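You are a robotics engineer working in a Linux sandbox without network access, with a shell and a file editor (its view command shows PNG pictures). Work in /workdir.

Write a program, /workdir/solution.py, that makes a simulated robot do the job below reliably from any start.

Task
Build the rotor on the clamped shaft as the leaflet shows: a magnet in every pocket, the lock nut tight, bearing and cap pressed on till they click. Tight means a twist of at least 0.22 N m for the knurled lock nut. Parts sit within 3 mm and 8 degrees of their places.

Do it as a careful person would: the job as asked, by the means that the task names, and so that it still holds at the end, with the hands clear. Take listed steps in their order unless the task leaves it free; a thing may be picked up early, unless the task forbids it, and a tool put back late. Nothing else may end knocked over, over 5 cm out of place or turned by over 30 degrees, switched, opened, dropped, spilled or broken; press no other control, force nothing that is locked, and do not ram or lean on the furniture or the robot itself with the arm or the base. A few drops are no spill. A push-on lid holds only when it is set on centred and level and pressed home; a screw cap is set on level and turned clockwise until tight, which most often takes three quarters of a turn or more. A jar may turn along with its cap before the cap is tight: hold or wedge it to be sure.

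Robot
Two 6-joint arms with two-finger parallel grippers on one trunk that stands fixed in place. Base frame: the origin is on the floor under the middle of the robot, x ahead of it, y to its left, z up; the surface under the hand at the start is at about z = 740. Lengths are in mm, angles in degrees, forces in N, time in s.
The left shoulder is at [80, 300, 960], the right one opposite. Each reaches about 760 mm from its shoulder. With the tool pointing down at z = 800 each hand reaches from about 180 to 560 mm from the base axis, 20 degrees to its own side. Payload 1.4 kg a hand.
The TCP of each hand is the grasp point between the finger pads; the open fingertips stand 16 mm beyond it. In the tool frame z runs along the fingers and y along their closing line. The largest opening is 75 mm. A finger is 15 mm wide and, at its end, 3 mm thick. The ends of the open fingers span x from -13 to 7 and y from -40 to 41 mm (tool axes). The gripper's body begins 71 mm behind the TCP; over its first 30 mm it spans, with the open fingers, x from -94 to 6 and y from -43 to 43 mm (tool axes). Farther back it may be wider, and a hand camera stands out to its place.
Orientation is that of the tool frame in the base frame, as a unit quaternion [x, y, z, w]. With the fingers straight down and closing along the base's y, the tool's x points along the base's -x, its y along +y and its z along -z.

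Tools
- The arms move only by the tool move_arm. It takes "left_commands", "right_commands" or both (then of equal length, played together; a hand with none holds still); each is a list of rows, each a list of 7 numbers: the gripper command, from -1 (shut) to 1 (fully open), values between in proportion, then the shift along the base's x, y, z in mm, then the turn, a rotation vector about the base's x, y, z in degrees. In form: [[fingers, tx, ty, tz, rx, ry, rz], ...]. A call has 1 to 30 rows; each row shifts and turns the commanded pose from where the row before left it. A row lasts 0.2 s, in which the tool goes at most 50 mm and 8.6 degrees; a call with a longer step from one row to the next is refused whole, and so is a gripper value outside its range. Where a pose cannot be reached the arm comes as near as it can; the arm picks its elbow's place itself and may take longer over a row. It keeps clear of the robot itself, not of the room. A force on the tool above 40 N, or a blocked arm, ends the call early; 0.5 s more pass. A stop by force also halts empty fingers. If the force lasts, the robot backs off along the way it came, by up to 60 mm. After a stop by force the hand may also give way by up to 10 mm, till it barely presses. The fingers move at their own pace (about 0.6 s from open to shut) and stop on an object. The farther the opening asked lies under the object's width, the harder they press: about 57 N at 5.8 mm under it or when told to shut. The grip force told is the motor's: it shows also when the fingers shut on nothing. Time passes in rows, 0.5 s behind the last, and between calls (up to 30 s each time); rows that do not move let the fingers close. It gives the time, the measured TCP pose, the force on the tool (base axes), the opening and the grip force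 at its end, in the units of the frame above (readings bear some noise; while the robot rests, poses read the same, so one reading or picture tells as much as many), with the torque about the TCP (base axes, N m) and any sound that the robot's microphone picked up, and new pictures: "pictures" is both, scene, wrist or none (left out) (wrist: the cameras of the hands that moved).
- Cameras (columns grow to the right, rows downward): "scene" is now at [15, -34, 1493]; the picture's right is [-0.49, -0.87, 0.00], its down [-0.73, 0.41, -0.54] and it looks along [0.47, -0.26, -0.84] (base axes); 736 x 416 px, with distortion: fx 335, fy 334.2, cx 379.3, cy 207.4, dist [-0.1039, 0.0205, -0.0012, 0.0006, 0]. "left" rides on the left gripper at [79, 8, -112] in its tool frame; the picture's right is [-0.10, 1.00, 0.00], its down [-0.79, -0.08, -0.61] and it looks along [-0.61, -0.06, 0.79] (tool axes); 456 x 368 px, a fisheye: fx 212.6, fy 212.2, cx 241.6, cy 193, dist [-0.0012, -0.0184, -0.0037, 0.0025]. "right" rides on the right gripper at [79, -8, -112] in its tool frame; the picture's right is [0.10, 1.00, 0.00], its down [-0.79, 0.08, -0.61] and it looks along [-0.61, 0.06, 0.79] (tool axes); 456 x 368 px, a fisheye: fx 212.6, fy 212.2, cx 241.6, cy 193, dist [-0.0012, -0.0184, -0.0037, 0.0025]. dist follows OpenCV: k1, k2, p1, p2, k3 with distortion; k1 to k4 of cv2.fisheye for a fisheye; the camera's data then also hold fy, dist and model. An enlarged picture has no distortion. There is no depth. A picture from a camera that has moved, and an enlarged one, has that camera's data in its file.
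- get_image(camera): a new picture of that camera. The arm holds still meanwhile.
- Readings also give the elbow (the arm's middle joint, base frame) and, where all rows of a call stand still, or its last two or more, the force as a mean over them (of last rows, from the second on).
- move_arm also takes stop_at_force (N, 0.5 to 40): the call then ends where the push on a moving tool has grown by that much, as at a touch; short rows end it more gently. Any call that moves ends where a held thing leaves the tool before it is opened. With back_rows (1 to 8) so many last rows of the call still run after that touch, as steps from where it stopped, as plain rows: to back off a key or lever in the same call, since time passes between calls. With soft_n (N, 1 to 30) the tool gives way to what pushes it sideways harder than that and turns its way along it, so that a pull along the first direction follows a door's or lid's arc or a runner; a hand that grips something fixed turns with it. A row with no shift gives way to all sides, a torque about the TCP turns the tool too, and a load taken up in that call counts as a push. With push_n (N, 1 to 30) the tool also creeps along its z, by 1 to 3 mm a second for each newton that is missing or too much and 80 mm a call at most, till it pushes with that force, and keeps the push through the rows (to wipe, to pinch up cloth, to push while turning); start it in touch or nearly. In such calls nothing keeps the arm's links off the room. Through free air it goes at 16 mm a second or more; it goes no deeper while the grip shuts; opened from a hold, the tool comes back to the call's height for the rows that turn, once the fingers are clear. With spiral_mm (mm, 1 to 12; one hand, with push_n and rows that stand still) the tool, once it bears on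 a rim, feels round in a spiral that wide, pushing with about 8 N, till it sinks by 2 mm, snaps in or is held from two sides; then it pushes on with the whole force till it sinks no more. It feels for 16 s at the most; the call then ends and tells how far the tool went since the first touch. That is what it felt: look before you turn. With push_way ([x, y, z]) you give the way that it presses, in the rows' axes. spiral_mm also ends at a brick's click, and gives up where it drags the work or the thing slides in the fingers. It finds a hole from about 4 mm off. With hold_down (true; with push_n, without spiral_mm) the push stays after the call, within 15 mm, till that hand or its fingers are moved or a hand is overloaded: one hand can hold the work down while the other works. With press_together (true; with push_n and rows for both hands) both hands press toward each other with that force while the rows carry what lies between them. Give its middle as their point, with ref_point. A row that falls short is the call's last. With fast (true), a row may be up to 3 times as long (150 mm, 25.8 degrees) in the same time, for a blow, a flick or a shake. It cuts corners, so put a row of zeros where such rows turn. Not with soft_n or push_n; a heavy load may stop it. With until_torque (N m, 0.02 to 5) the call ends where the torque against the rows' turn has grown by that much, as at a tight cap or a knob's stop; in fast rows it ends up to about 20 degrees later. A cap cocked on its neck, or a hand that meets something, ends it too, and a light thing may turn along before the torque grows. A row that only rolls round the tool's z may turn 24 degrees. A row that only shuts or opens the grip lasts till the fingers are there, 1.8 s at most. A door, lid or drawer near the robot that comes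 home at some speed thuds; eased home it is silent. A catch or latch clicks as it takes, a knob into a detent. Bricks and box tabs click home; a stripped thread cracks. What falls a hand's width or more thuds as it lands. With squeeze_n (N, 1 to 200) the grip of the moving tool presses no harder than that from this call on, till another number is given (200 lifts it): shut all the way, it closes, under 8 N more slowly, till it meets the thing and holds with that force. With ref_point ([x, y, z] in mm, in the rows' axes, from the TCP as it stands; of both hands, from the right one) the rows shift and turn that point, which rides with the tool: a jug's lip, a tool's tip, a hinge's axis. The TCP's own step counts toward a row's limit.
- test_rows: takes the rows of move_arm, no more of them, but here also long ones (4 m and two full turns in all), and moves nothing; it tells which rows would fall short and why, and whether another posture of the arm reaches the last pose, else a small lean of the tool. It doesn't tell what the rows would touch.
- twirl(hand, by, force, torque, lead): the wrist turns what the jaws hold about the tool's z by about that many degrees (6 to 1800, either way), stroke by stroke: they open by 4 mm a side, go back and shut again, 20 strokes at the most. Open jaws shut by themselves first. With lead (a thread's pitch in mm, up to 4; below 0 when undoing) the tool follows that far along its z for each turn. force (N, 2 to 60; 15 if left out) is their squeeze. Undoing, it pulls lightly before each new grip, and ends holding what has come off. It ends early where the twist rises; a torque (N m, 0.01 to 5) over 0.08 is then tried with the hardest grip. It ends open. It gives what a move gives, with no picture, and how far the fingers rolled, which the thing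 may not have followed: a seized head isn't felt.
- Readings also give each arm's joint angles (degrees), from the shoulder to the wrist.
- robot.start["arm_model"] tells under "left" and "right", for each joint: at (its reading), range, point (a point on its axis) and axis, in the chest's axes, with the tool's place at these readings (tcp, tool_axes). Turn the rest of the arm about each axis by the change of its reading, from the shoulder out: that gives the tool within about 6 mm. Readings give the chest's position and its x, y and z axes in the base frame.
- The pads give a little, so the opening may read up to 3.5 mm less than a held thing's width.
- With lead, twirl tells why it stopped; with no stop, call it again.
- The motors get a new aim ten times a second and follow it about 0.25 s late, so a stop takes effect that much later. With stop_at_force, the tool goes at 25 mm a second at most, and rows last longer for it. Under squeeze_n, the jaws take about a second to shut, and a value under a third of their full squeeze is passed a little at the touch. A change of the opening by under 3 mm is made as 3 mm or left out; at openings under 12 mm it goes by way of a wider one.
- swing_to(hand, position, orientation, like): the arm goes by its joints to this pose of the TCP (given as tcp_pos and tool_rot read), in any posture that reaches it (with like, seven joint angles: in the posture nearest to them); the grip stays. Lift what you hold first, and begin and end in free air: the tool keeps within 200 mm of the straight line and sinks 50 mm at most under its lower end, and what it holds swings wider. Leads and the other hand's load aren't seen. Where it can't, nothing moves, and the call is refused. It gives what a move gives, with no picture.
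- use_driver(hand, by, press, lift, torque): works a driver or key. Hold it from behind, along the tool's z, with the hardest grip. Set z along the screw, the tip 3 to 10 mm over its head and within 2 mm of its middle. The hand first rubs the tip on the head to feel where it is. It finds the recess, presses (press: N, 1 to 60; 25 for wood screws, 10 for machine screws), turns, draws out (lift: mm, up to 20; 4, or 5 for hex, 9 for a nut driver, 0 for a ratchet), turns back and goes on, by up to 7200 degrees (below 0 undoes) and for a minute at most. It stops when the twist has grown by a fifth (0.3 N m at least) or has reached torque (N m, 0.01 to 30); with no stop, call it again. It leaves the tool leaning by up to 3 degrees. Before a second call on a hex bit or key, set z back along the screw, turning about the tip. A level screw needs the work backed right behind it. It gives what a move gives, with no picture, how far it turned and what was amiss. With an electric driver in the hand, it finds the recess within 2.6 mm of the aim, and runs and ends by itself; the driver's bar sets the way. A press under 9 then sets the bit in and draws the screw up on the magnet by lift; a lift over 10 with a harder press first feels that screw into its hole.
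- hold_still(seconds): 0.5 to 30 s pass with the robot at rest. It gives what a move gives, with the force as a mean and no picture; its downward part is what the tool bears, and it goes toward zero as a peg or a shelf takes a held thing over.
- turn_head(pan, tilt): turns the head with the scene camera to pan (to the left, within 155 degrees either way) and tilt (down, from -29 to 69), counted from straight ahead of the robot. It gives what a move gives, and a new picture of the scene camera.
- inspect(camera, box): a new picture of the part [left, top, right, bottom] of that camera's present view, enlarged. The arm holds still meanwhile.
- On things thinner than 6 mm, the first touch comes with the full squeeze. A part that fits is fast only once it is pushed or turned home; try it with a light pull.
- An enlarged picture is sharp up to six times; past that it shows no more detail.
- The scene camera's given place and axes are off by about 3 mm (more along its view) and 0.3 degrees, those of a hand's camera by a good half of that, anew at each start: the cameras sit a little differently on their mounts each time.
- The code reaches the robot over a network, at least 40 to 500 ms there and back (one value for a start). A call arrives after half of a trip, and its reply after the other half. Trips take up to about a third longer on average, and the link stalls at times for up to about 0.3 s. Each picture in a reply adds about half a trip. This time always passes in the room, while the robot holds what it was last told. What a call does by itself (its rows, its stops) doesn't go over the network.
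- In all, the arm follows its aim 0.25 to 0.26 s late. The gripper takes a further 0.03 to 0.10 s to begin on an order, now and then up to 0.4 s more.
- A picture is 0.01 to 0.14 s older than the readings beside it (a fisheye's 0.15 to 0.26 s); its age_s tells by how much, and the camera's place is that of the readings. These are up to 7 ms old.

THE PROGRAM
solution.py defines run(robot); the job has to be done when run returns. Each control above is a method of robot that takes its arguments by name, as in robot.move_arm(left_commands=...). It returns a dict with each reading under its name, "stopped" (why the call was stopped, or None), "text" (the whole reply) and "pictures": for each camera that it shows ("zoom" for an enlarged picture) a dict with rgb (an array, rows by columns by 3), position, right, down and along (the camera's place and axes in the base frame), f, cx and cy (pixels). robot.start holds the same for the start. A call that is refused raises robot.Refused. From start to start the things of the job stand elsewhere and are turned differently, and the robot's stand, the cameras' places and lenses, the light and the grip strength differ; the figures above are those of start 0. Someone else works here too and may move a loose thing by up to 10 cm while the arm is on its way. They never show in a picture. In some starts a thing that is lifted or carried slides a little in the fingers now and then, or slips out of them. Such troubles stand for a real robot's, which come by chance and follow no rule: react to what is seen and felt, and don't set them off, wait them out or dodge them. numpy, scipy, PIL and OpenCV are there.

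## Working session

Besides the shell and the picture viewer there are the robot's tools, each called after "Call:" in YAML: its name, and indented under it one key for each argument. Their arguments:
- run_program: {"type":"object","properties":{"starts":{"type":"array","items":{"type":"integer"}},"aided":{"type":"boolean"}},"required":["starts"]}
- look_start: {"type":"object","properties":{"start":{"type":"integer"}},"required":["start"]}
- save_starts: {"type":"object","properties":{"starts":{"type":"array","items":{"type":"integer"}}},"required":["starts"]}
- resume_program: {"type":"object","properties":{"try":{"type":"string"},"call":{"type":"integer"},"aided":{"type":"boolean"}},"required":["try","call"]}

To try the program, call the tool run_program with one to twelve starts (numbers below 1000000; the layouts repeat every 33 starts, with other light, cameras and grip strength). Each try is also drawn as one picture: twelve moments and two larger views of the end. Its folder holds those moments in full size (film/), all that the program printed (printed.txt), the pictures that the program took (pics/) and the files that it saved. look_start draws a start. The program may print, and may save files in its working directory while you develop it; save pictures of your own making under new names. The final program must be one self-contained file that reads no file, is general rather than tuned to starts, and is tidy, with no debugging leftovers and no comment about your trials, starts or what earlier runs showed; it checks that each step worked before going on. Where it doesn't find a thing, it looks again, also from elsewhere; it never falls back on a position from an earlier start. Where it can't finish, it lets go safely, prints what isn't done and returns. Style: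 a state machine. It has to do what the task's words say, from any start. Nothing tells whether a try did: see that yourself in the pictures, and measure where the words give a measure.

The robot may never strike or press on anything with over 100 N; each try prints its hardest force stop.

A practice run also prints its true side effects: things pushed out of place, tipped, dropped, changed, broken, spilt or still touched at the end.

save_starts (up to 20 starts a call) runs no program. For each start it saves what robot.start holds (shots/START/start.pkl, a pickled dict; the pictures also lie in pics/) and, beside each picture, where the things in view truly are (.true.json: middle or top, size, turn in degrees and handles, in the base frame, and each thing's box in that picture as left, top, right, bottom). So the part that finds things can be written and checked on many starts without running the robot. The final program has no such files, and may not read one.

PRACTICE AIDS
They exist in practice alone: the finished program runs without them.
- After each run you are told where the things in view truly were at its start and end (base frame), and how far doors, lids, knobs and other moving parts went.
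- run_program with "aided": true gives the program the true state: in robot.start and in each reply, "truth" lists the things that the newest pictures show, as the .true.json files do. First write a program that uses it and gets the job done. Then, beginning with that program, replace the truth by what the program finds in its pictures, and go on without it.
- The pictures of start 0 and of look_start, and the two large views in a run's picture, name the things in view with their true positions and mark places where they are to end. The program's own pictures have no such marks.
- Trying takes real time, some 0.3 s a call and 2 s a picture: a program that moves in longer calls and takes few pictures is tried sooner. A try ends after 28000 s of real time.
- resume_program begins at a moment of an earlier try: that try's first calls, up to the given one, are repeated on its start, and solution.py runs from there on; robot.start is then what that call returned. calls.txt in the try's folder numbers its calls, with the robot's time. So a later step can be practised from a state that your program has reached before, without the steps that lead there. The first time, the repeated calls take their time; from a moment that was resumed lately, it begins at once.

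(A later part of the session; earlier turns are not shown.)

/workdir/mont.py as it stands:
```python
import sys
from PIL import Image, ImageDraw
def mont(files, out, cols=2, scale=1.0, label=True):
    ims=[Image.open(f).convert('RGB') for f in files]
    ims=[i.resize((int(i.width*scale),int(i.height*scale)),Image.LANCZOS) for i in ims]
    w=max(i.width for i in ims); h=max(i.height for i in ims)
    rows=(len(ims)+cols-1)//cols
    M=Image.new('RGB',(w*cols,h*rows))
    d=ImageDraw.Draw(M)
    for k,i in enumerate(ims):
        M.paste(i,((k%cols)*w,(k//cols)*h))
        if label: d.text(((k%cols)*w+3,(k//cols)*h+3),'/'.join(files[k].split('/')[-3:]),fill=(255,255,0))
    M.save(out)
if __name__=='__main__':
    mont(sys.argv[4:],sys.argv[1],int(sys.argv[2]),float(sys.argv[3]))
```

View /tmp/m1.png

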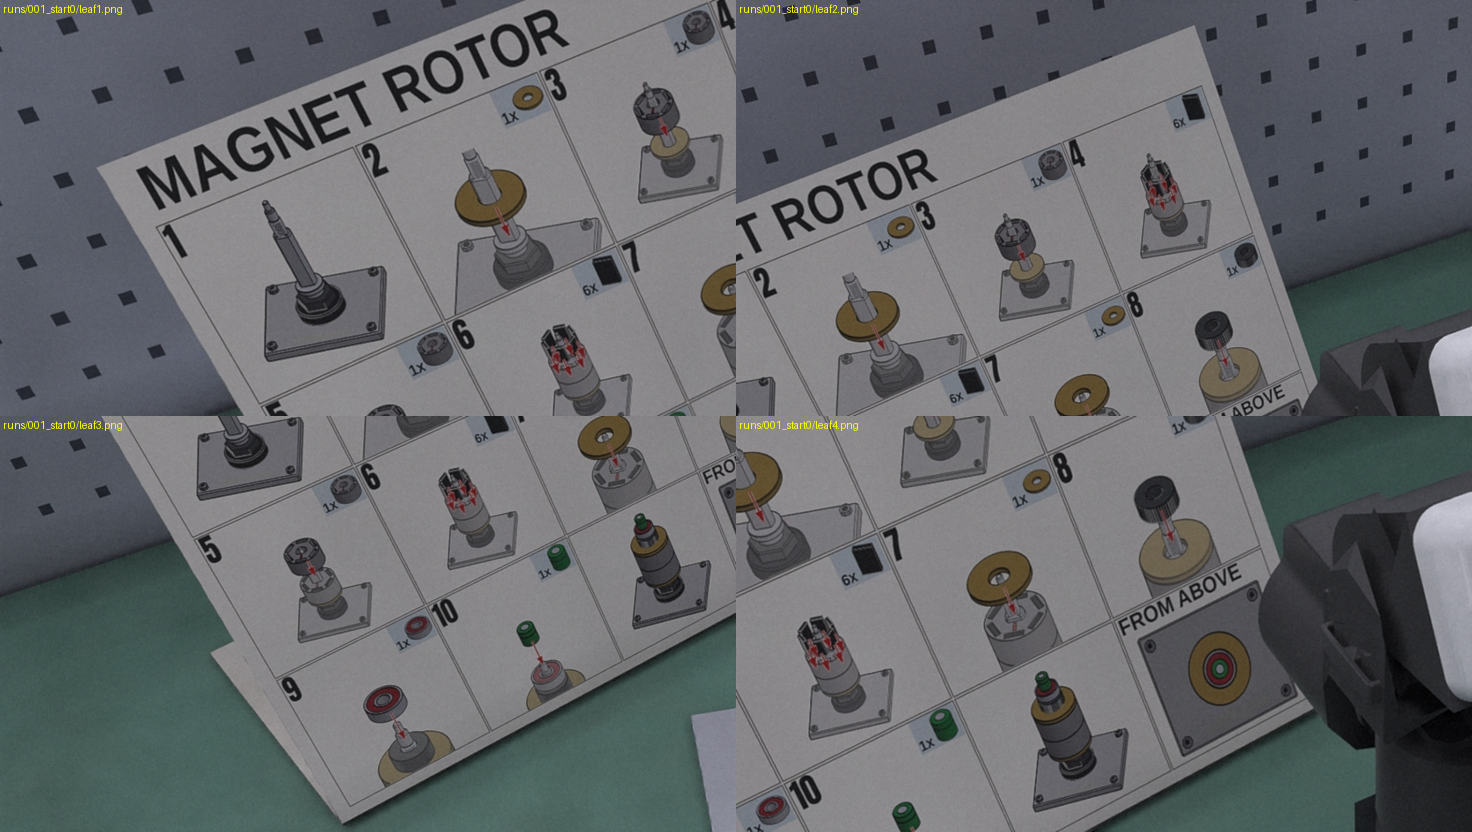

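View /tmp/m2.png

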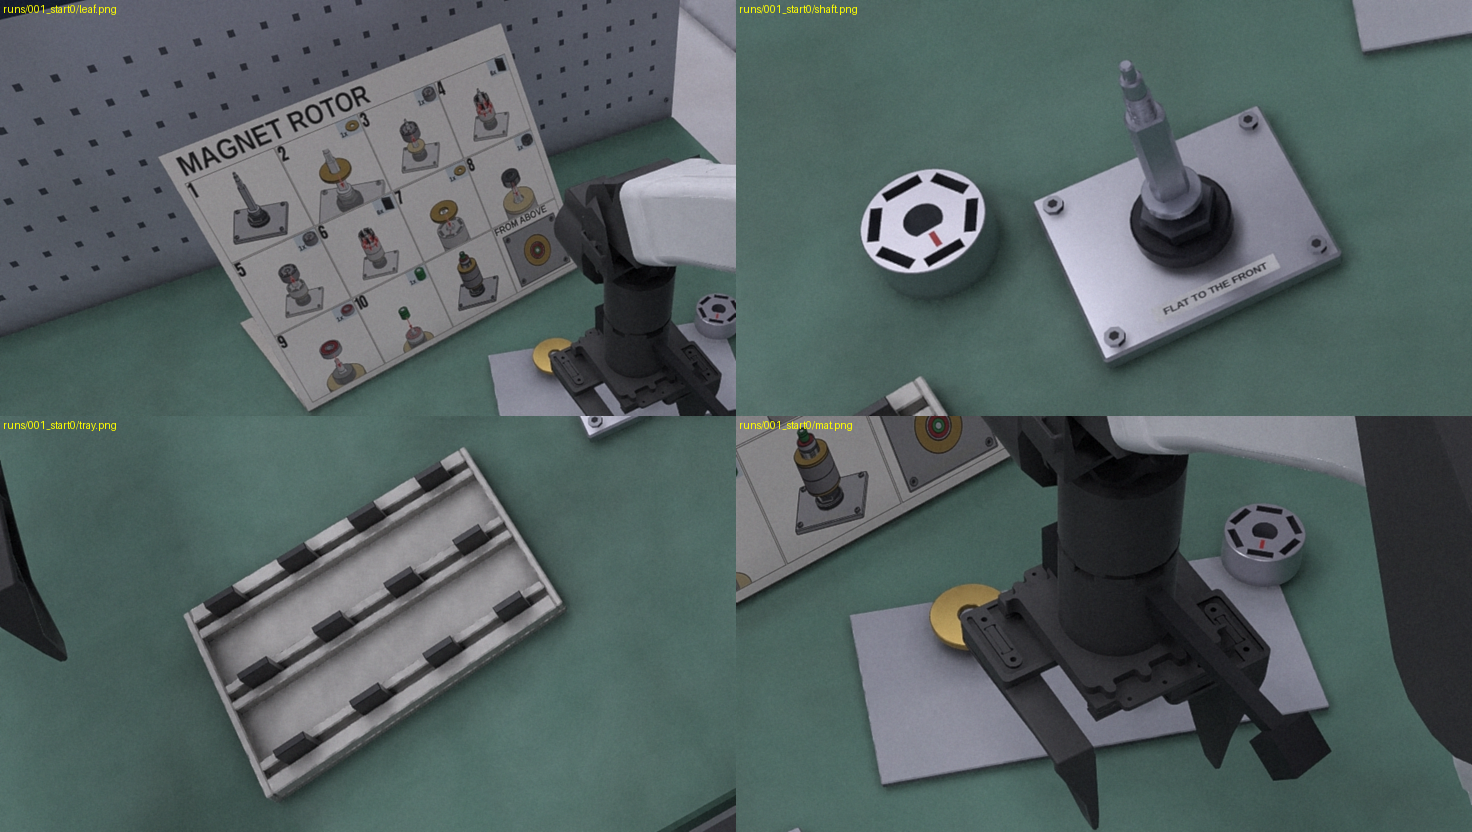

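```bash
cd /workdir; python3 mont.py /tmp/m1.png 2 1 $(for i in 1 2 3 4 5 6; do echo shots/$i/pics/000_scene.png; done); python3 mont.py /tmp/m2.png 2 1 $(for i in 7 8 9 10 11 12; do echo shots/$i/pics/000_scene.png; done)
python3 - <<'EOF'
import json,pickle,collections
for i in range(20):
    T={}
    for c in ('scene','left','right'):
        for t in json.load(open(f'shots/{i}/pics/000_{c}.true.json'))['things']:
            T[(t['name'],tuple(t['centre']))]=t
    s=pickle.load(open(f'shots/{i}/start.pkl','rb'))
    print(i, s['head pan, tilt'], s['left_tcp_pos'], s['right_tcp_pos'], s['chest position'])
    m=[t for t in T.values() if t['name']=='magnet block']
    if m:
        import numpy as np
        print('   mags',len(m), np.mean([t['centre'] for t in m],0).round(), m[0]['yaw'], m[0]['size'])
    for t in T.values():
        if t['name']!='magnet block': print('   ',t['name'],t['centre'],t['size'],t['yaw'],t['tilt'],t['foot_top_z'])
EOF
```

```text
0 [-29.2, 57.1] [399.0, 297.9, 883.8] [397.9, -297.6, 883.5] [-0.1, 0.0, 960.0]
   mags 12 [405. 138. 759.] -82.0 [18.0, 5.0, 26.0]
    balance disc [652.0, -313.0, 759.0] [57.0, 57.0, 5.0] -107.0 0 [757.0, 762.0]
    rotor core [558.0, 27.0, 753.0] [58.0, 58.0, 26.0] -82.0 0 [740.0, 766.0]
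    balance disc [625.0, -404.0, 759.0] [57.0, 57.0, 5.0] -107.0 0 [757.0, 762.0]
    rotor core [614.0, -528.0, 758.0] [58.0, 58.0, 26.0] -132.0 0 [745.0, 771.0]
1 [-19.5, 49.5] [398.6, 301.2, 883.7] [398.9, -300.0, 883.2] [-0.1, -0.1, 960.1]
   mags 12 [460. 105. 759.] -82.0 [18.0, 5.0, 26.0]
    balance disc [495.0, -304.0, 759.0] [57.0, 57.0, 5.0] -88.0 0 [757.0, 762.0]
    rotor core [244.0, -306.0, 753.0] [58.0, 58.0, 26.0] -48.0 0 [740.0, 766.0]
    balance disc [498.0, -399.0, 759.0] [57.0, 57.0, 5.0] -88.0 0 [757.0, 762.0]
    rotor core [365.0, -306.0, 757.0] [58.0, 58.0, 26.0] -72.0 7 [739.0, 774.0]
2 [-4.5, 61.5] [397.8, 300.9, 883.8] [398.8, -302.1, 883.6] [0.1, 0.0, 960.0]
   mags 12 [506. 226. 759.] -118.0 [18.0, 5.0, 26.0]
    balance disc [521.0, -217.0, 759.0] [57.0, 57.0, 5.0] -90.0 0 [757.0, 762.0]
    rotor core [263.0, -183.0, 753.0] [58.0, 58.0, 26.0] -12.0 0 [740.0, 766.0]
    balance disc [521.0, -312.0, 759.0] [57.0, 57.0, 5.0] -90.0 0 [757.0, 762.0]
    rotor core [627.0, -414.0, 753.0] [58.0, 58.0, 26.0] 53.0 0 [740.0, 766.0]
3 [-38.6, 59.6] [398.5, 298.0, 883.8] [401.9, -301.3, 883.2] [0.0, 0.1, 960.1]
   mags 12 [372.  47. 759.] -112.0 [18.0, 5.0, 26.0]
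    balance disc [521.0, -317.0, 759.0] [57.0, 57.0, 5.0] -90.0 0 [757.0, 762.0]
    rotor core [260.0, -381.0, 753.0] [58.0, 58.0, 26.0] -82.0 0 [740.0, 766.0]
    balance disc [521.0, -412.0, 759.0] [57.0, 57.0, 5.0] -90.0 0 [757.0, 762.0]
    rotor core [706.0, -489.0, 753.0] [58.0, 58.0, 26.0] 143.0 0 [740.0, 766.0]
4 [-1.4, 66.4] [399.4, 300.1, 883.3] [398.3, -300.4, 879.1] [0.1, 0.1, 959.9]
   mags 12 [566. 194. 759.] -120.0 [18.0, 5.0, 26.0]
    balance disc [485.0, -173.0, 759.0] [57.0, 57.0, 5.0] -88.0 0 [757.0, 762.0]
    rotor core [450.0, -550.0, 753.0] [58.0, 58.0, 26.0] -142.0 0 [740.0, 766.0]
    balance disc [489.0, -268.0, 759.0] [57.0, 57.0, 5.0] -88.0 0 [757.0, 762.0]
    rotor core [524.0, -367.0, 758.0] [58.0, 58.0, 26.0] 84.0 0 [745.0, 771.0]
5 [-30.9, 60.5] [398.5, 304.0, 883.9] [394.6, -302.4, 883.6] [-0.0, 0.1, 960.0]
   mags 12 [446.  91. 759.] -81.0 [18.0, 5.0, 26.0]
    balance disc [521.0, -267.0, 759.0] [57.0, 57.0, 5.0] -90.0 0 [757.0, 762.0]
    rotor core [313.0, -110.0, 753.0] [58.0, 58.0, 26.0] -64.0 0 [740.0, 766.0]
    balance disc [521.0, -362.0, 759.0] [57.0, 57.0, 5.0] -90.0 0 [757.0, 762.0]
    rotor core [390.0, -429.0, 756.0] [58.0, 58.0, 26.0] -120.0 7 [739.0, 774.0]
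6 [-5.2, 56.0] [398.9, 300.8, 883.5] [399.3, -299.7, 883.6] [0.1, -0.1, 960.0]
   mags 12 [432. 172. 759.] -72.0 [18.0, 5.0, 26.0]
    balance disc [533.0, -291.0, 759.0] [57.0, 57.0, 5.0] -86.0 0 [757.0, 762.0]
    rotor core [593.0, 0.0, 753.0] [58.0, 58.0, 26.0] 39.0 0 [740.0, 766.0]
    balance disc [541.0, -386.0, 759.0] [57.0, 57.0, 5.0] -86.0 0 [757.0, 762.0]
    rotor core [340.0, -483.0, 753.0] [58.0, 58.0, 26.0] 100.0 0 [740.0, 766.0]
7 [5.5, 52.9] [399.2, 302.6, 883.8] [396.7, -300.1, 883.2] [0.2, 0.2, 959.8]
   mags 12 [553. 244. 759.] -67.0 [18.0, 5.0, 26.0]
    balance disc [416.0, -115.0, 759.0] [57.0, 57.0, 5.0] -74.0 0 [757.0, 762.0]
    rotor core [557.0, 78.0, 753.0] [58.0, 58.0, 26.0] 84.0 0 [740.0, 766.0]
    balance disc [442.0, -207.0, 759.0] [57.0, 57.0, 5.0] -74.0 0 [757.0, 762.0]
    rotor core [592.0, -73.0, 753.0] [58.0, 58.0, 26.0] -42.0 0 [740.0, 766.0]
8 [-14.3, 56.2] [398.4, 302.5, 883.9] [401.4, -302.2, 882.0] [-0.0, -0.0, 960.1]
   mags 12 [415. 189. 759.] -113.0 [18.0, 5.0, 26.0]
    balance disc [577.0, -179.0, 759.0] [57.0, 57.0, 5.0] -65.0 0 [757.0, 762.0]
    rotor core [381.0, -16.0, 753.0] [58.0, 58.0, 26.0] -140.0 0 [740.0, 766.0]
    balance disc [617.0, -266.0, 759.0] [57.0, 57.0, 5.0] -65.0 0 [757.0, 762.0]
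    rotor core [363.0, -200.0, 753.0] [58.0, 58.0, 26.0] -23.0 0 [740.0, 766.0]
9 [18.4, 56.6] [398.8, 299.2, 883.6] [399.7, -300.6, 883.9] [-0.1, -0.1, 960.1]
   mags 12 [490. 314. 759.] -67.0 [18.0, 5.0, 26.0]
    balance disc [490.0, -131.0, 759.0] [57.0, 57.0, 5.0] -90.0 0 [757.0, 762.0]
    rotor core [637.0, -189.0, 753.0] [58.0, 58.0, 26.0] -101.0 0 [740.0, 766.0]
    balance disc [490.0, -226.0, 759.0] [57.0, 57.0, 5.0] -90.0 0 [757.0, 762.0]
    rotor core [620.0, -86.0, 753.0] [58.0, 58.0, 26.0] -32.0 0 [740.0, 766.0]
10 [33.2, 61.3] [398.8, 300.2, 883.8] [398.3, -302.7, 882.9] [-0.3, 0.1, 960.0]
   mags 10 [255. 395. 759.] -66.0 [18.0, 5.0, 26.0]
    balance disc [653.0, 262.0, 759.0] [57.0, 57.0, 5.0] -44.0 0 [757.0, 762.0]
    rotor core [580.0, 215.0, 758.0] [58.0, 58.0, 26.0] -132.0 0 [745.0, 771.0]
    balance disc [721.0, 196.0, 759.0] [57.0, 57.0, 5.0] -44.0 0 [757.0, 762.0]
    rotor core [454.0, 120.0, 753.0] [58.0, 58.0, 26.0] 85.0 0 [740.0, 766.0]
    knurled lock nut [541.0, 395.0, 746.0] [31.0, 31.0, 12.0] -25.0 0 [740.0, 752.0]
    red-sealed bearing [350.0, 244.0, 744.0] [29.0, 29.0, 9.0] -97.0 0 [740.0, 749.0]
11 [-30.3, 68.4] [400.7, 301.7, 881.3] [398.5, -302.5, 883.6] [-0.1, -0.1, 959.9]
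   mags 12 [330.  44. 759.] -52.0 [18.0, 5.0, 26.0]
    balance disc [515.0, -289.0, 759.0] [57.0, 57.0, 5.0] -81.0 0 [757.0, 762.0]
    rotor core [537.0, -117.0, 753.0] [58.0, 58.0, 26.0] 76.0 0 [740.0, 766.0]
    balance disc [530.0, -383.0, 759.0] [57.0, 57.0, 5.0] -81.0 0 [757.0, 762.0]
    rotor core [534.0, -630.0, 753.0] [58.0, 58.0, 26.0] 65.0 0 [740.0, 766.0]
12 [-14.0, 58.4] [392.4, 301.5, 888.6] [400.3, -300.1, 883.4] [-0.2, -0.0, 959.8]
   mags 12 [480. 168. 759.] -111.0 [18.0, 5.0, 26.0]
    balance disc [498.0, -272.0, 759.0] [57.0, 57.0, 5.0] -86.0 0 [757.0, 762.0]
    rotor core [604.0, -320.0, 753.0] [58.0, 58.0, 26.0] -128.0 0 [740.0, 766.0]
    balance disc [504.0, -367.0, 759.0] [57.0, 57.0, 5.0] -86.0 0 [757.0, 762.0]
    rotor core [548.0, -67.0, 753.0] [58.0, 58.0, 26.0] 117.0 0 [740.0, 766.0]
13 [-21.8, 62.9] [397.4, 300.0, 884.4] [399.1, -298.5, 883.7] [-0.1, 0.1, 959.9]
   mags 12 [409. 116. 759.] -82.0 [18.0, 5.0, 26.0]
    balance disc [510.0, -257.0, 759.0] [57.0, 57.0, 5.0] -96.0 0 [757.0, 762.0]
    rotor core [512.0, -559.0, 753.0] [58.0, 58.0, 26.0] 130.0 0 [740.0, 766.0]
    balance disc [500.0, -352.0, 759.0] [57.0, 57.0, 5.0] -96.0 0 [757.0, 762.0]
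    rotor core [612.0, -311.0, 753.0] [58.0, 58.0, 26.0] -13.0 0 [740.0, 766.0]
14 [-1.6, 61.7] [396.1, 300.3, 884.9] [399.1, -302.3, 883.5] [-0.1, 0.1, 959.9]
   mags 12 [408. 195. 759.] -70.0 [18.0, 5.0, 26.0]
    balance disc [474.0, -272.0, 759.0] [57.0, 57.0, 5.0] -103.0 0 [757.0, 762.0]
    rotor core [535.0, -18.0, 753.0] [58.0, 58.0, 26.0] 0.0 0 [740.0, 766.0]
    balance disc [452.0, -364.0, 759.0] [57.0, 57.0, 5.0] -103.0 0 [757.0, 762.0]
    rotor core [313.0, -73.0, 753.0] [58.0, 58.0, 26.0] -149.0 0 [740.0, 766.0]
15 [-2.6, 61.3] [398.7, 300.3, 883.7] [398.7, -300.5, 883.2] [-0.2, 0.0, 960.1]
   mags 12 [444. 359. 759.] -129.0 [18.0, 5.0, 26.0]
    balance disc [571.0, -67.0, 759.0] [57.0, 57.0, 5.0] -90.0 0 [757.0, 762.0]
    rotor core [378.0, -93.0, 753.0] [58.0, 58.0, 26.0] 144.0 0 [740.0, 766.0]
    balance disc [571.0, -162.0, 759.0] [57.0, 57.0, 5.0] -90.0 0 [757.0, 762.0]
    rotor core [670.0, -108.0, 753.0] [58.0, 58.0, 26.0] -6.0 0 [740.0, 766.0]
16 [17.4, 57.2] [308.6, 555.8, 884.6] [398.6, -299.5, 883.5] [0.1, 0.1, 960.0]
   mags 12 [451. 359. 759.] -119.0 [18.0, 5.0, 26.0]
    balance disc [571.0, -67.0, 759.0] [57.0, 57.0, 5.0] -90.0 0 [757.0, 762.0]
    rotor core [393.0, 34.0, 753.0] [58.0, 58.0, 26.0] -41.0 0 [740.0, 766.0]
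    balance disc [571.0, -162.0, 759.0] [57.0, 57.0, 5.0] -90.0 0 [757.0, 762.0]
    rotor core [624.0, 75.0, 753.0] [58.0, 58.0, 26.0] -110.0 0 [740.0, 766.0]
17 [1.7, 55.3] [399.1, 298.0, 884.4] [397.5, -299.7, 883.4] [-0.0, 0.2, 960.1]
   mags 12 [432. 232. 759.] -117.0 [18.0, 5.0, 26.0]
    balance disc [529.0, -150.0, 759.0] [57.0, 57.0, 5.0] -88.0 0 [757.0, 762.0]
    rotor core [607.0, 67.0, 753.0] [58.0, 58.0, 26.0] -98.0 0 [740.0, 766.0]
    balance disc [531.0, -245.0, 759.0] [57.0, 57.0, 5.0] -88.0 0 [757.0, 762.0]
    rotor core [484.0, -461.0, 753.0] [58.0, 58.0, 26.0] 24.0 0 [740.0, 766.0]
18 [-10.5, 56.5] [398.9, 302.5, 883.8] [399.0, -302.0, 883.4] [-0.0, -0.1, 960.1]
   mags 12 [488. 174. 759.] -94.0 [18.0, 5.0, 26.0]
    balance disc [503.0, -195.0, 759.0] [57.0, 57.0, 5.0] -87.0 0 [757.0, 762.0]
    rotor core [338.0, 2.0, 753.0] [58.0, 58.0, 26.0] -161.0 0 [740.0, 766.0]
    balance disc [508.0, -290.0, 759.0] [57.0, 57.0, 5.0] -87.0 0 [757.0, 762.0]
    rotor core [593.0, -26.0, 753.0] [58.0, 58.0, 26.0] -37.0 0 [740.0, 766.0]
19 [-16.7, 52.7] [398.5, 302.4, 883.7] [398.6, -300.3, 883.3] [-0.0, -0.0, 959.9]
   mags 12 [460. 211. 759.] -105.0 [18.0, 5.0, 26.0]
    balance disc [510.0, -219.0, 759.0] [57.0, 57.0, 5.0] -92.0 0 [757.0, 762.0]
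    rotor core [324.0, -527.0, 753.0] [58.0, 58.0, 26.0] 136.0 0 [740.0, 766.0]
    balance disc [506.0, -314.0, 759.0] [57.0, 57.0, 5.0] -92.0 0 [757.0, 762.0]
    rotor core [646.0, -403.0, 753.0] [58.0, 58.0, 26.0] -60.0 0 [740.0, 766.0]
```

View /tmp/m1.png

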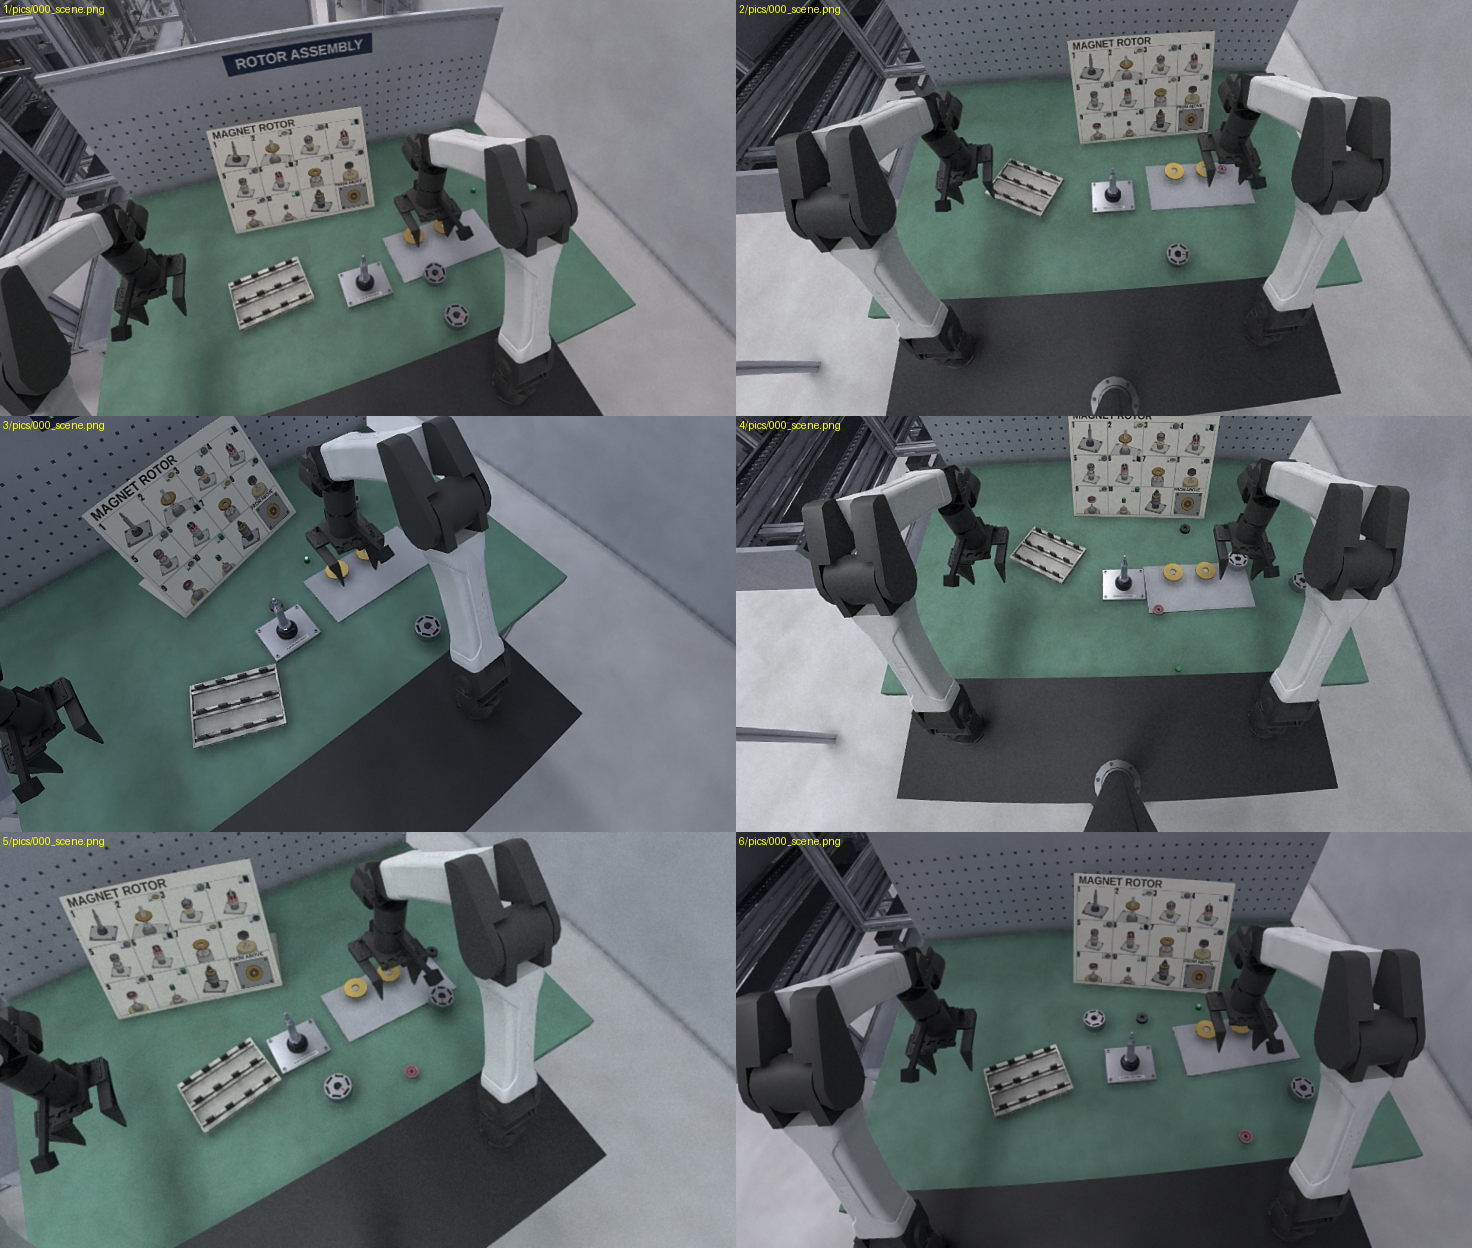

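View /tmp/m2.png

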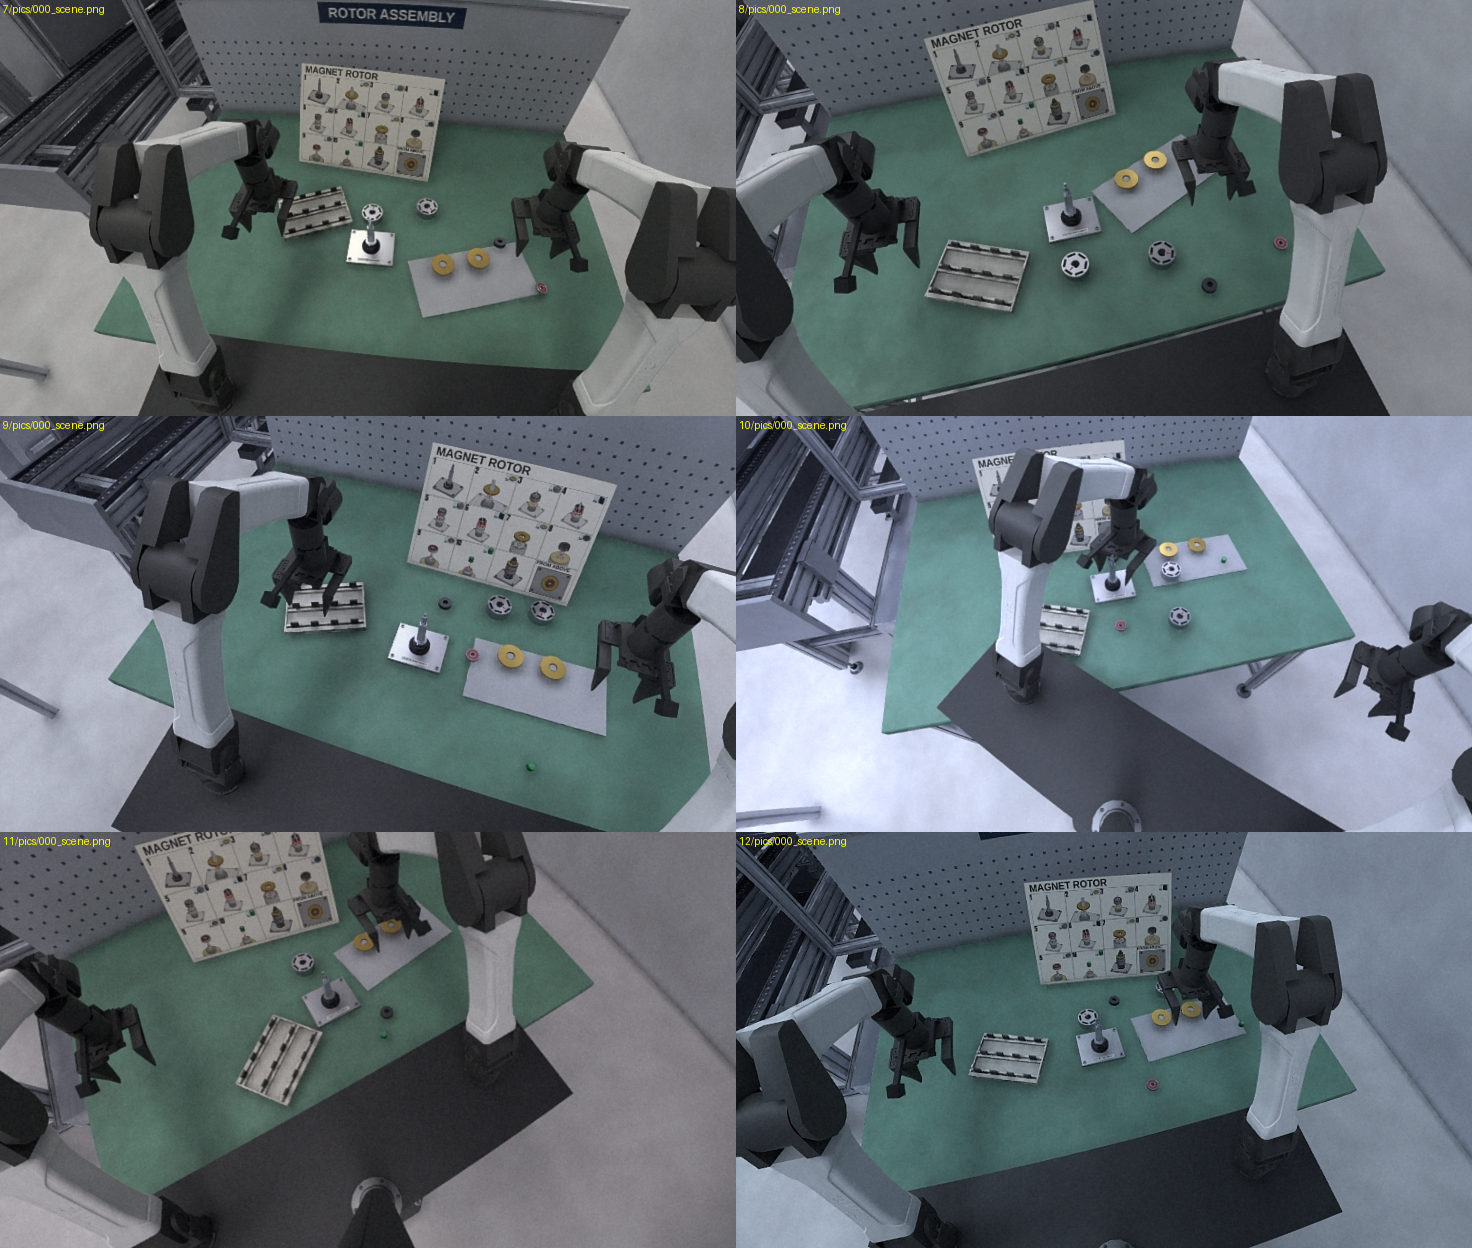

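```bash
cd /workdir; python3 mont.py /tmp/m1.png 2 1 $(for i in 13 14 15 16 17 18 19; do echo shots/$i/pics/000_scene.png; done)
python3 - <<'EOF'
import json,pickle,collections
for i in [0,1,5,10]:
    for c in ('scene','left','right'):
        print(i,c,collections.Counter(t['name'] for t in json.load(open(f'shots/{i}/pics/000_{c}.true.json'))['things']), open(f'shots/{i}/pics/000_{c}.json').read())
s=pickle.load(open(f'shots/0/start.pkl','rb'))
print(s.keys()); print({k:{a:b for a,b in v.items() if a!='rgb'} for k,v in s['pictures'].items()})
EOF
```

```text
0 scene Counter({'magnet block': 12, 'balance disc': 2, 'rotor core': 2}) {"position": [15.0, -34.0, 1493.0], "right": [-0.4875, -0.8731, 0.0], "down": [-0.7332, 0.4093, -0.5431], "along": [0.4742, -0.2647, -0.8397], "f": 335.0, "cx": 379.3, "cy": 207.4, "fy": 334.2, "dist": [-0.1039, 0.0205, -0.0012, 0.0006, 0], "model": "radial", "age_s": 0.092}
0 left Counter({'magnet block': 12, 'balance disc': 2, 'rotor core': 2}) {"position": [319.8, 307.3, 996.0], "right": [0.1054, 0.9944, -0.0076], "down": [0.7843, -0.0784, 0.6154], "along": [0.6115, -0.0709, -0.7882], "f": 212.6, "cx": 241.6, "cy": 193.0, "fy": 212.2, "dist": [-0.0012, -0.0184, -0.0037, 0.0025], "model": "fisheye", "age_s": 0.231}
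0 right Counter({'magnet block': 12, 'balance disc': 2, 'rotor core': 2}) {"position": [318.4, -307.4, 996.3], "right": [-0.1007, 0.9948, 0.015], "down": [0.7874, 0.0704, 0.6125], "along": [0.6082, 0.0736, -0.7903], "f": 212.6, "cx": 241.6, "cy": 193.0, "fy": 212.2, "dist": [-0.0012, -0.0184, -0.0037, 0.0025], "model": "fisheye", "age_s": 0.218}
1 scene Counter({'magnet block': 12, 'balance disc': 2, 'rotor core': 2}) {"position": [27.0, -25.9, 1502.8], "right": [-0.3342, -0.9425, 0.0], "down": [-0.7162, 0.254, -0.65], "along": [0.6126, -0.2172, -0.7599], "f": 324.4, "cx": 379.3, "cy": 207.4, "fy": 323.7, "dist": [-0.1039, 0.0205, -0.0012, 0.0006, 0], "model": "radial", "age_s": 0.02}
1 left Counter({'magnet block': 12, 'balance disc': 2, 'rotor core': 2}) {"position": [318.7, 308.9, 996.3], "right": [0.1018, 0.9948, 0.0059], "down": [0.7862, -0.084, 0.6122], "along": [0.6096, -0.0577, -0.7907], "f": 212.6, "cx": 241.6, "cy": 193.0, "fy": 212.2, "dist": [-0.0012, -0.0184, -0.0037, 0.0025], "model": "fisheye", "age_s": 0.251}
1 right Counter({'magnet block': 12, 'balance disc': 2, 'rotor core': 2}) {"position": [319.6, -307.8, 996.1], "right": [-0.1022, 0.9947, -0.0085], "down": [0.7867, 0.0861, 0.6113], "along": [0.6088, 0.0557, -0.7914], "f": 212.6, "cx": 241.6, "cy": 193.0, "fy": 212.2, "dist": [-0.0012, -0.0184, -0.0037, 0.0025], "model": "fisheye", "age_s": 0.158}
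5 scene Counter({'magnet block': 12, 'balance disc': 2, 'rotor core': 2}) {"position": [10.7, -34.0, 1489.0], "right": [-0.5135, -0.8581, 0.0], "down": [-0.7467, 0.4468, -0.4927], "along": [0.4228, -0.253, -0.8702], "f": 375.1, "cx": 379.3, "cy": 207.4, "fy": 374.3, "dist": [-0.1039, 0.0205, -0.0012, 0.0006, 0], "model": "radial", "age_s": 0.048}
5 left Counter({'magnet block': 12, 'balance disc': 2, 'rotor core': 2}) {"position": [318.9, 310.0, 996.2], "right": [0.0959, 0.9953, 0.0147], "down": [0.7858, -0.0848, 0.6126], "along": [0.6109, -0.0473, -0.7902], "f": 212.6, "cx": 241.6, "cy": 193.0, "fy": 212.2, "dist": [-0.0012, -0.0184, -0.0037, 0.0025], "model": "fisheye", "age_s": 0.236}
5 right Counter({'magnet block': 12, 'balance disc': 2, 'rotor core': 2}) {"position": [317.3, -309.8, 997.8], "right": [-0.0961, 0.9954, -0.0027], "down": [0.7963, 0.0785, 0.5998], "along": [0.5972, 0.0555, -0.8002], "f": 212.6, "cx": 241.6, "cy": 193.0, "fy": 212.2, "dist": [-0.0012, -0.0184, -0.0037, 0.0025], "model": "fisheye", "age_s": 0.19}
10 scene Counter({'magnet block': 10, 'balance disc': 2, 'rotor core': 2, 'knurled lock nut': 1, 'red-sealed bearing': 1}) {"position": [8.5, 35.7, 1488.1], "right": [0.5479, -0.8366, 0.0], "down": [-0.7337, -0.4805, -0.4804], "along": [0.4019, 0.2632, -0.877], "f": 309.0, "cx": 379.3, "cy": 207.4, "fy": 308.3, "dist": [-0.1039, 0.0205, -0.0012, 0.0006, 0], "model": "radial", "age_s": 0.041}
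10 left Counter({'magnet block': 10, 'balance disc': 2, 'rotor core': 2, 'knurled lock nut': 1, 'red-sealed bearing': 1}) {"position": [318.9, 308.1, 996.2], "right": [0.105, 0.9945, 0.0069], "down": [0.7847, -0.0871, 0.6138], "along": [0.6109, -0.059, -0.7895], "f": 212.6, "cx": 241.6, "cy": 193.0, "fy": 212.2, "dist": [-0.0012, -0.0184, -0.0037, 0.0025], "model": "fisheye", "age_s": 0.21}
10 right Counter({'magnet block': 10, 'balance disc': 2, 'rotor core': 2, 'knurled lock nut': 1, 'red-sealed bearing': 1}) {"position": [319.2, -309.9, 996.0], "right": [-0.0947, 0.9954, -0.0063], "down": [0.7872, 0.0788, 0.6116], "along": [0.6093, 0.053, -0.7912], "f": 212.6, "cx": 241.6, "cy": 193.0, "fy": 212.2, "dist": [-0.0012, -0.0184, -0.0037, 0.0025], "model": "fisheye", "age_s": 0.165}
dict_keys(['stopped', 'text', 't', 'left_tcp_pos', 'left_tool_rot', 'left_contact_force', 'left_wrist_torque', 'left_grip_width', 'left_grip_force', 'left_joint angles', 'left_elbow', 'right_tcp_pos', 'right_tool_rot', 'right_contact_force', 'right_wrist_torque', 'right_grip_width', 'right_grip_force', 'right_joint angles', 'right_elbow', 'chest position', 'chest axes', 'head pan, tilt', 'pictures', 'arm_model'])
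{'scene': {'position': array([  15.,  -34., 1493.]), 'right': array([-0.4875, -0.8731,  0.    ]), 'down': array([-0.7332,  0.4093, -0.5431]), 'along': array([ 0.4742, -0.2647, -0.8397]), 'f': 335.0, 'cx': 379.3, 'cy': 207.4, 'fy': 334.2, 'dist': array([-0.1039,  0.0205, -0.0012,  0.0006,  0.    ]), 'model': 'radial', 'age_s': 0.092}, 'right': {'position': array([ 318.4, -307.4,  996.3]), 'right': array([-0.1007,  0.9948,  0.015 ]), 'down': array([0.7874, 0.0704, 0.6125]), 'along': array([ 0.6082,  0.0736, -0.7903]), 'f': 212.6, 'cx': 241.6, 'cy': 193.0, 'fy': 212.2, 'dist': array([-0.0012, -0.0184, -0.0037,  0.0025]), 'model': 'fisheye', 'age_s': 0.218}, 'left': {'position': array([319.8, 307.3, 996. ]), 'right': array([ 0.1054,  0.9944, -0.0076]), 'down': array([ 0.7843, -0.0784,  0.6154]), 'along': array([ 0.6115, -0.0709, -0.7882]), 'f': 212.6, 'cx': 241.6, 'cy': 193.0, 'fy': 212.2, 'dist': array([-0.0012, -0.0184, -0.0037,  0.0025]), 'model': 'fisheye', 'age_s': 0.231}}
```

View /tmp/m1.png

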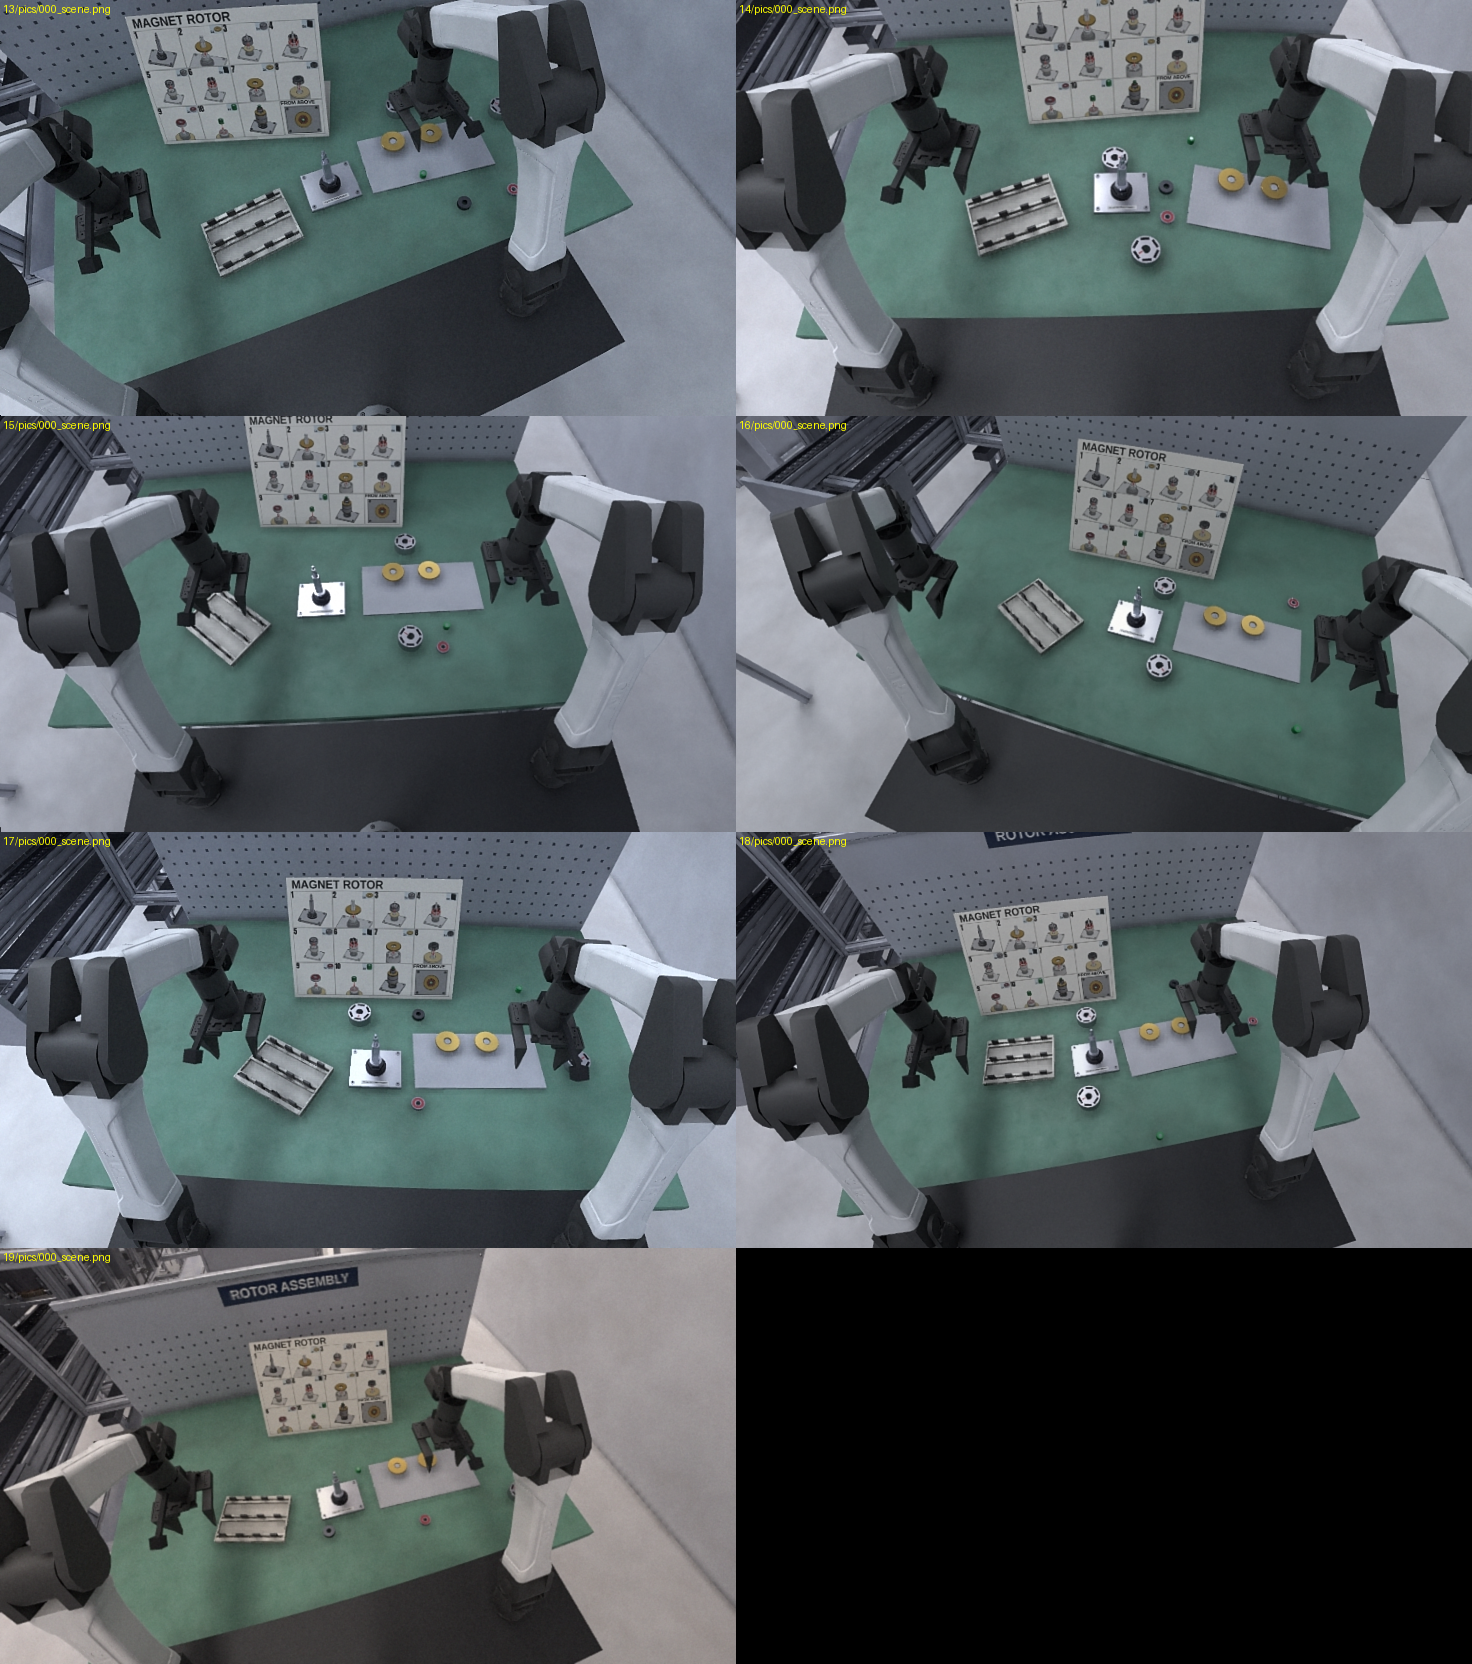

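```bash
cd /workdir; cat > solution.py <<'EOF'
import pickle, numpy as np, os, time
from PIL import Image
def run(robot):
    print(os.getcwd(), os.cpu_count(), os.listdir('.'))
    print(os.path.exists('/workdir/mont.py'))
    def z(name, cam, box):
        r = robot.inspect(camera=cam, box=box)
        p = r['pictures']['zoom']
        print(name, p['f'], p['rgb'].shape)
        for t in r.get('truth',[]):
            if t['name']!='magnet block': print('   ',t)
        Image.fromarray(p['rgb']).save(name+'.png')
    def c(name,u,v,w=30):
        z(name,'scene',[u-w,v-w*0.56,u+w,v+w*0.56])
    c('shaft',385,352-416+62+0,60) if 0 else None
    c('shaft',386,187,60)
    c('core',410,250)
    c('nut',430,187)
    c('bear',431,217)
    c('cap',455,140)
    c('disc',495,180)
    c('mag',280,215)
    for i in range(3):
        for j in range(4):
            c('l%d%d'%(i,j),305+j*45,25+i*38,45)
EOF
```

```text
(no output)
```

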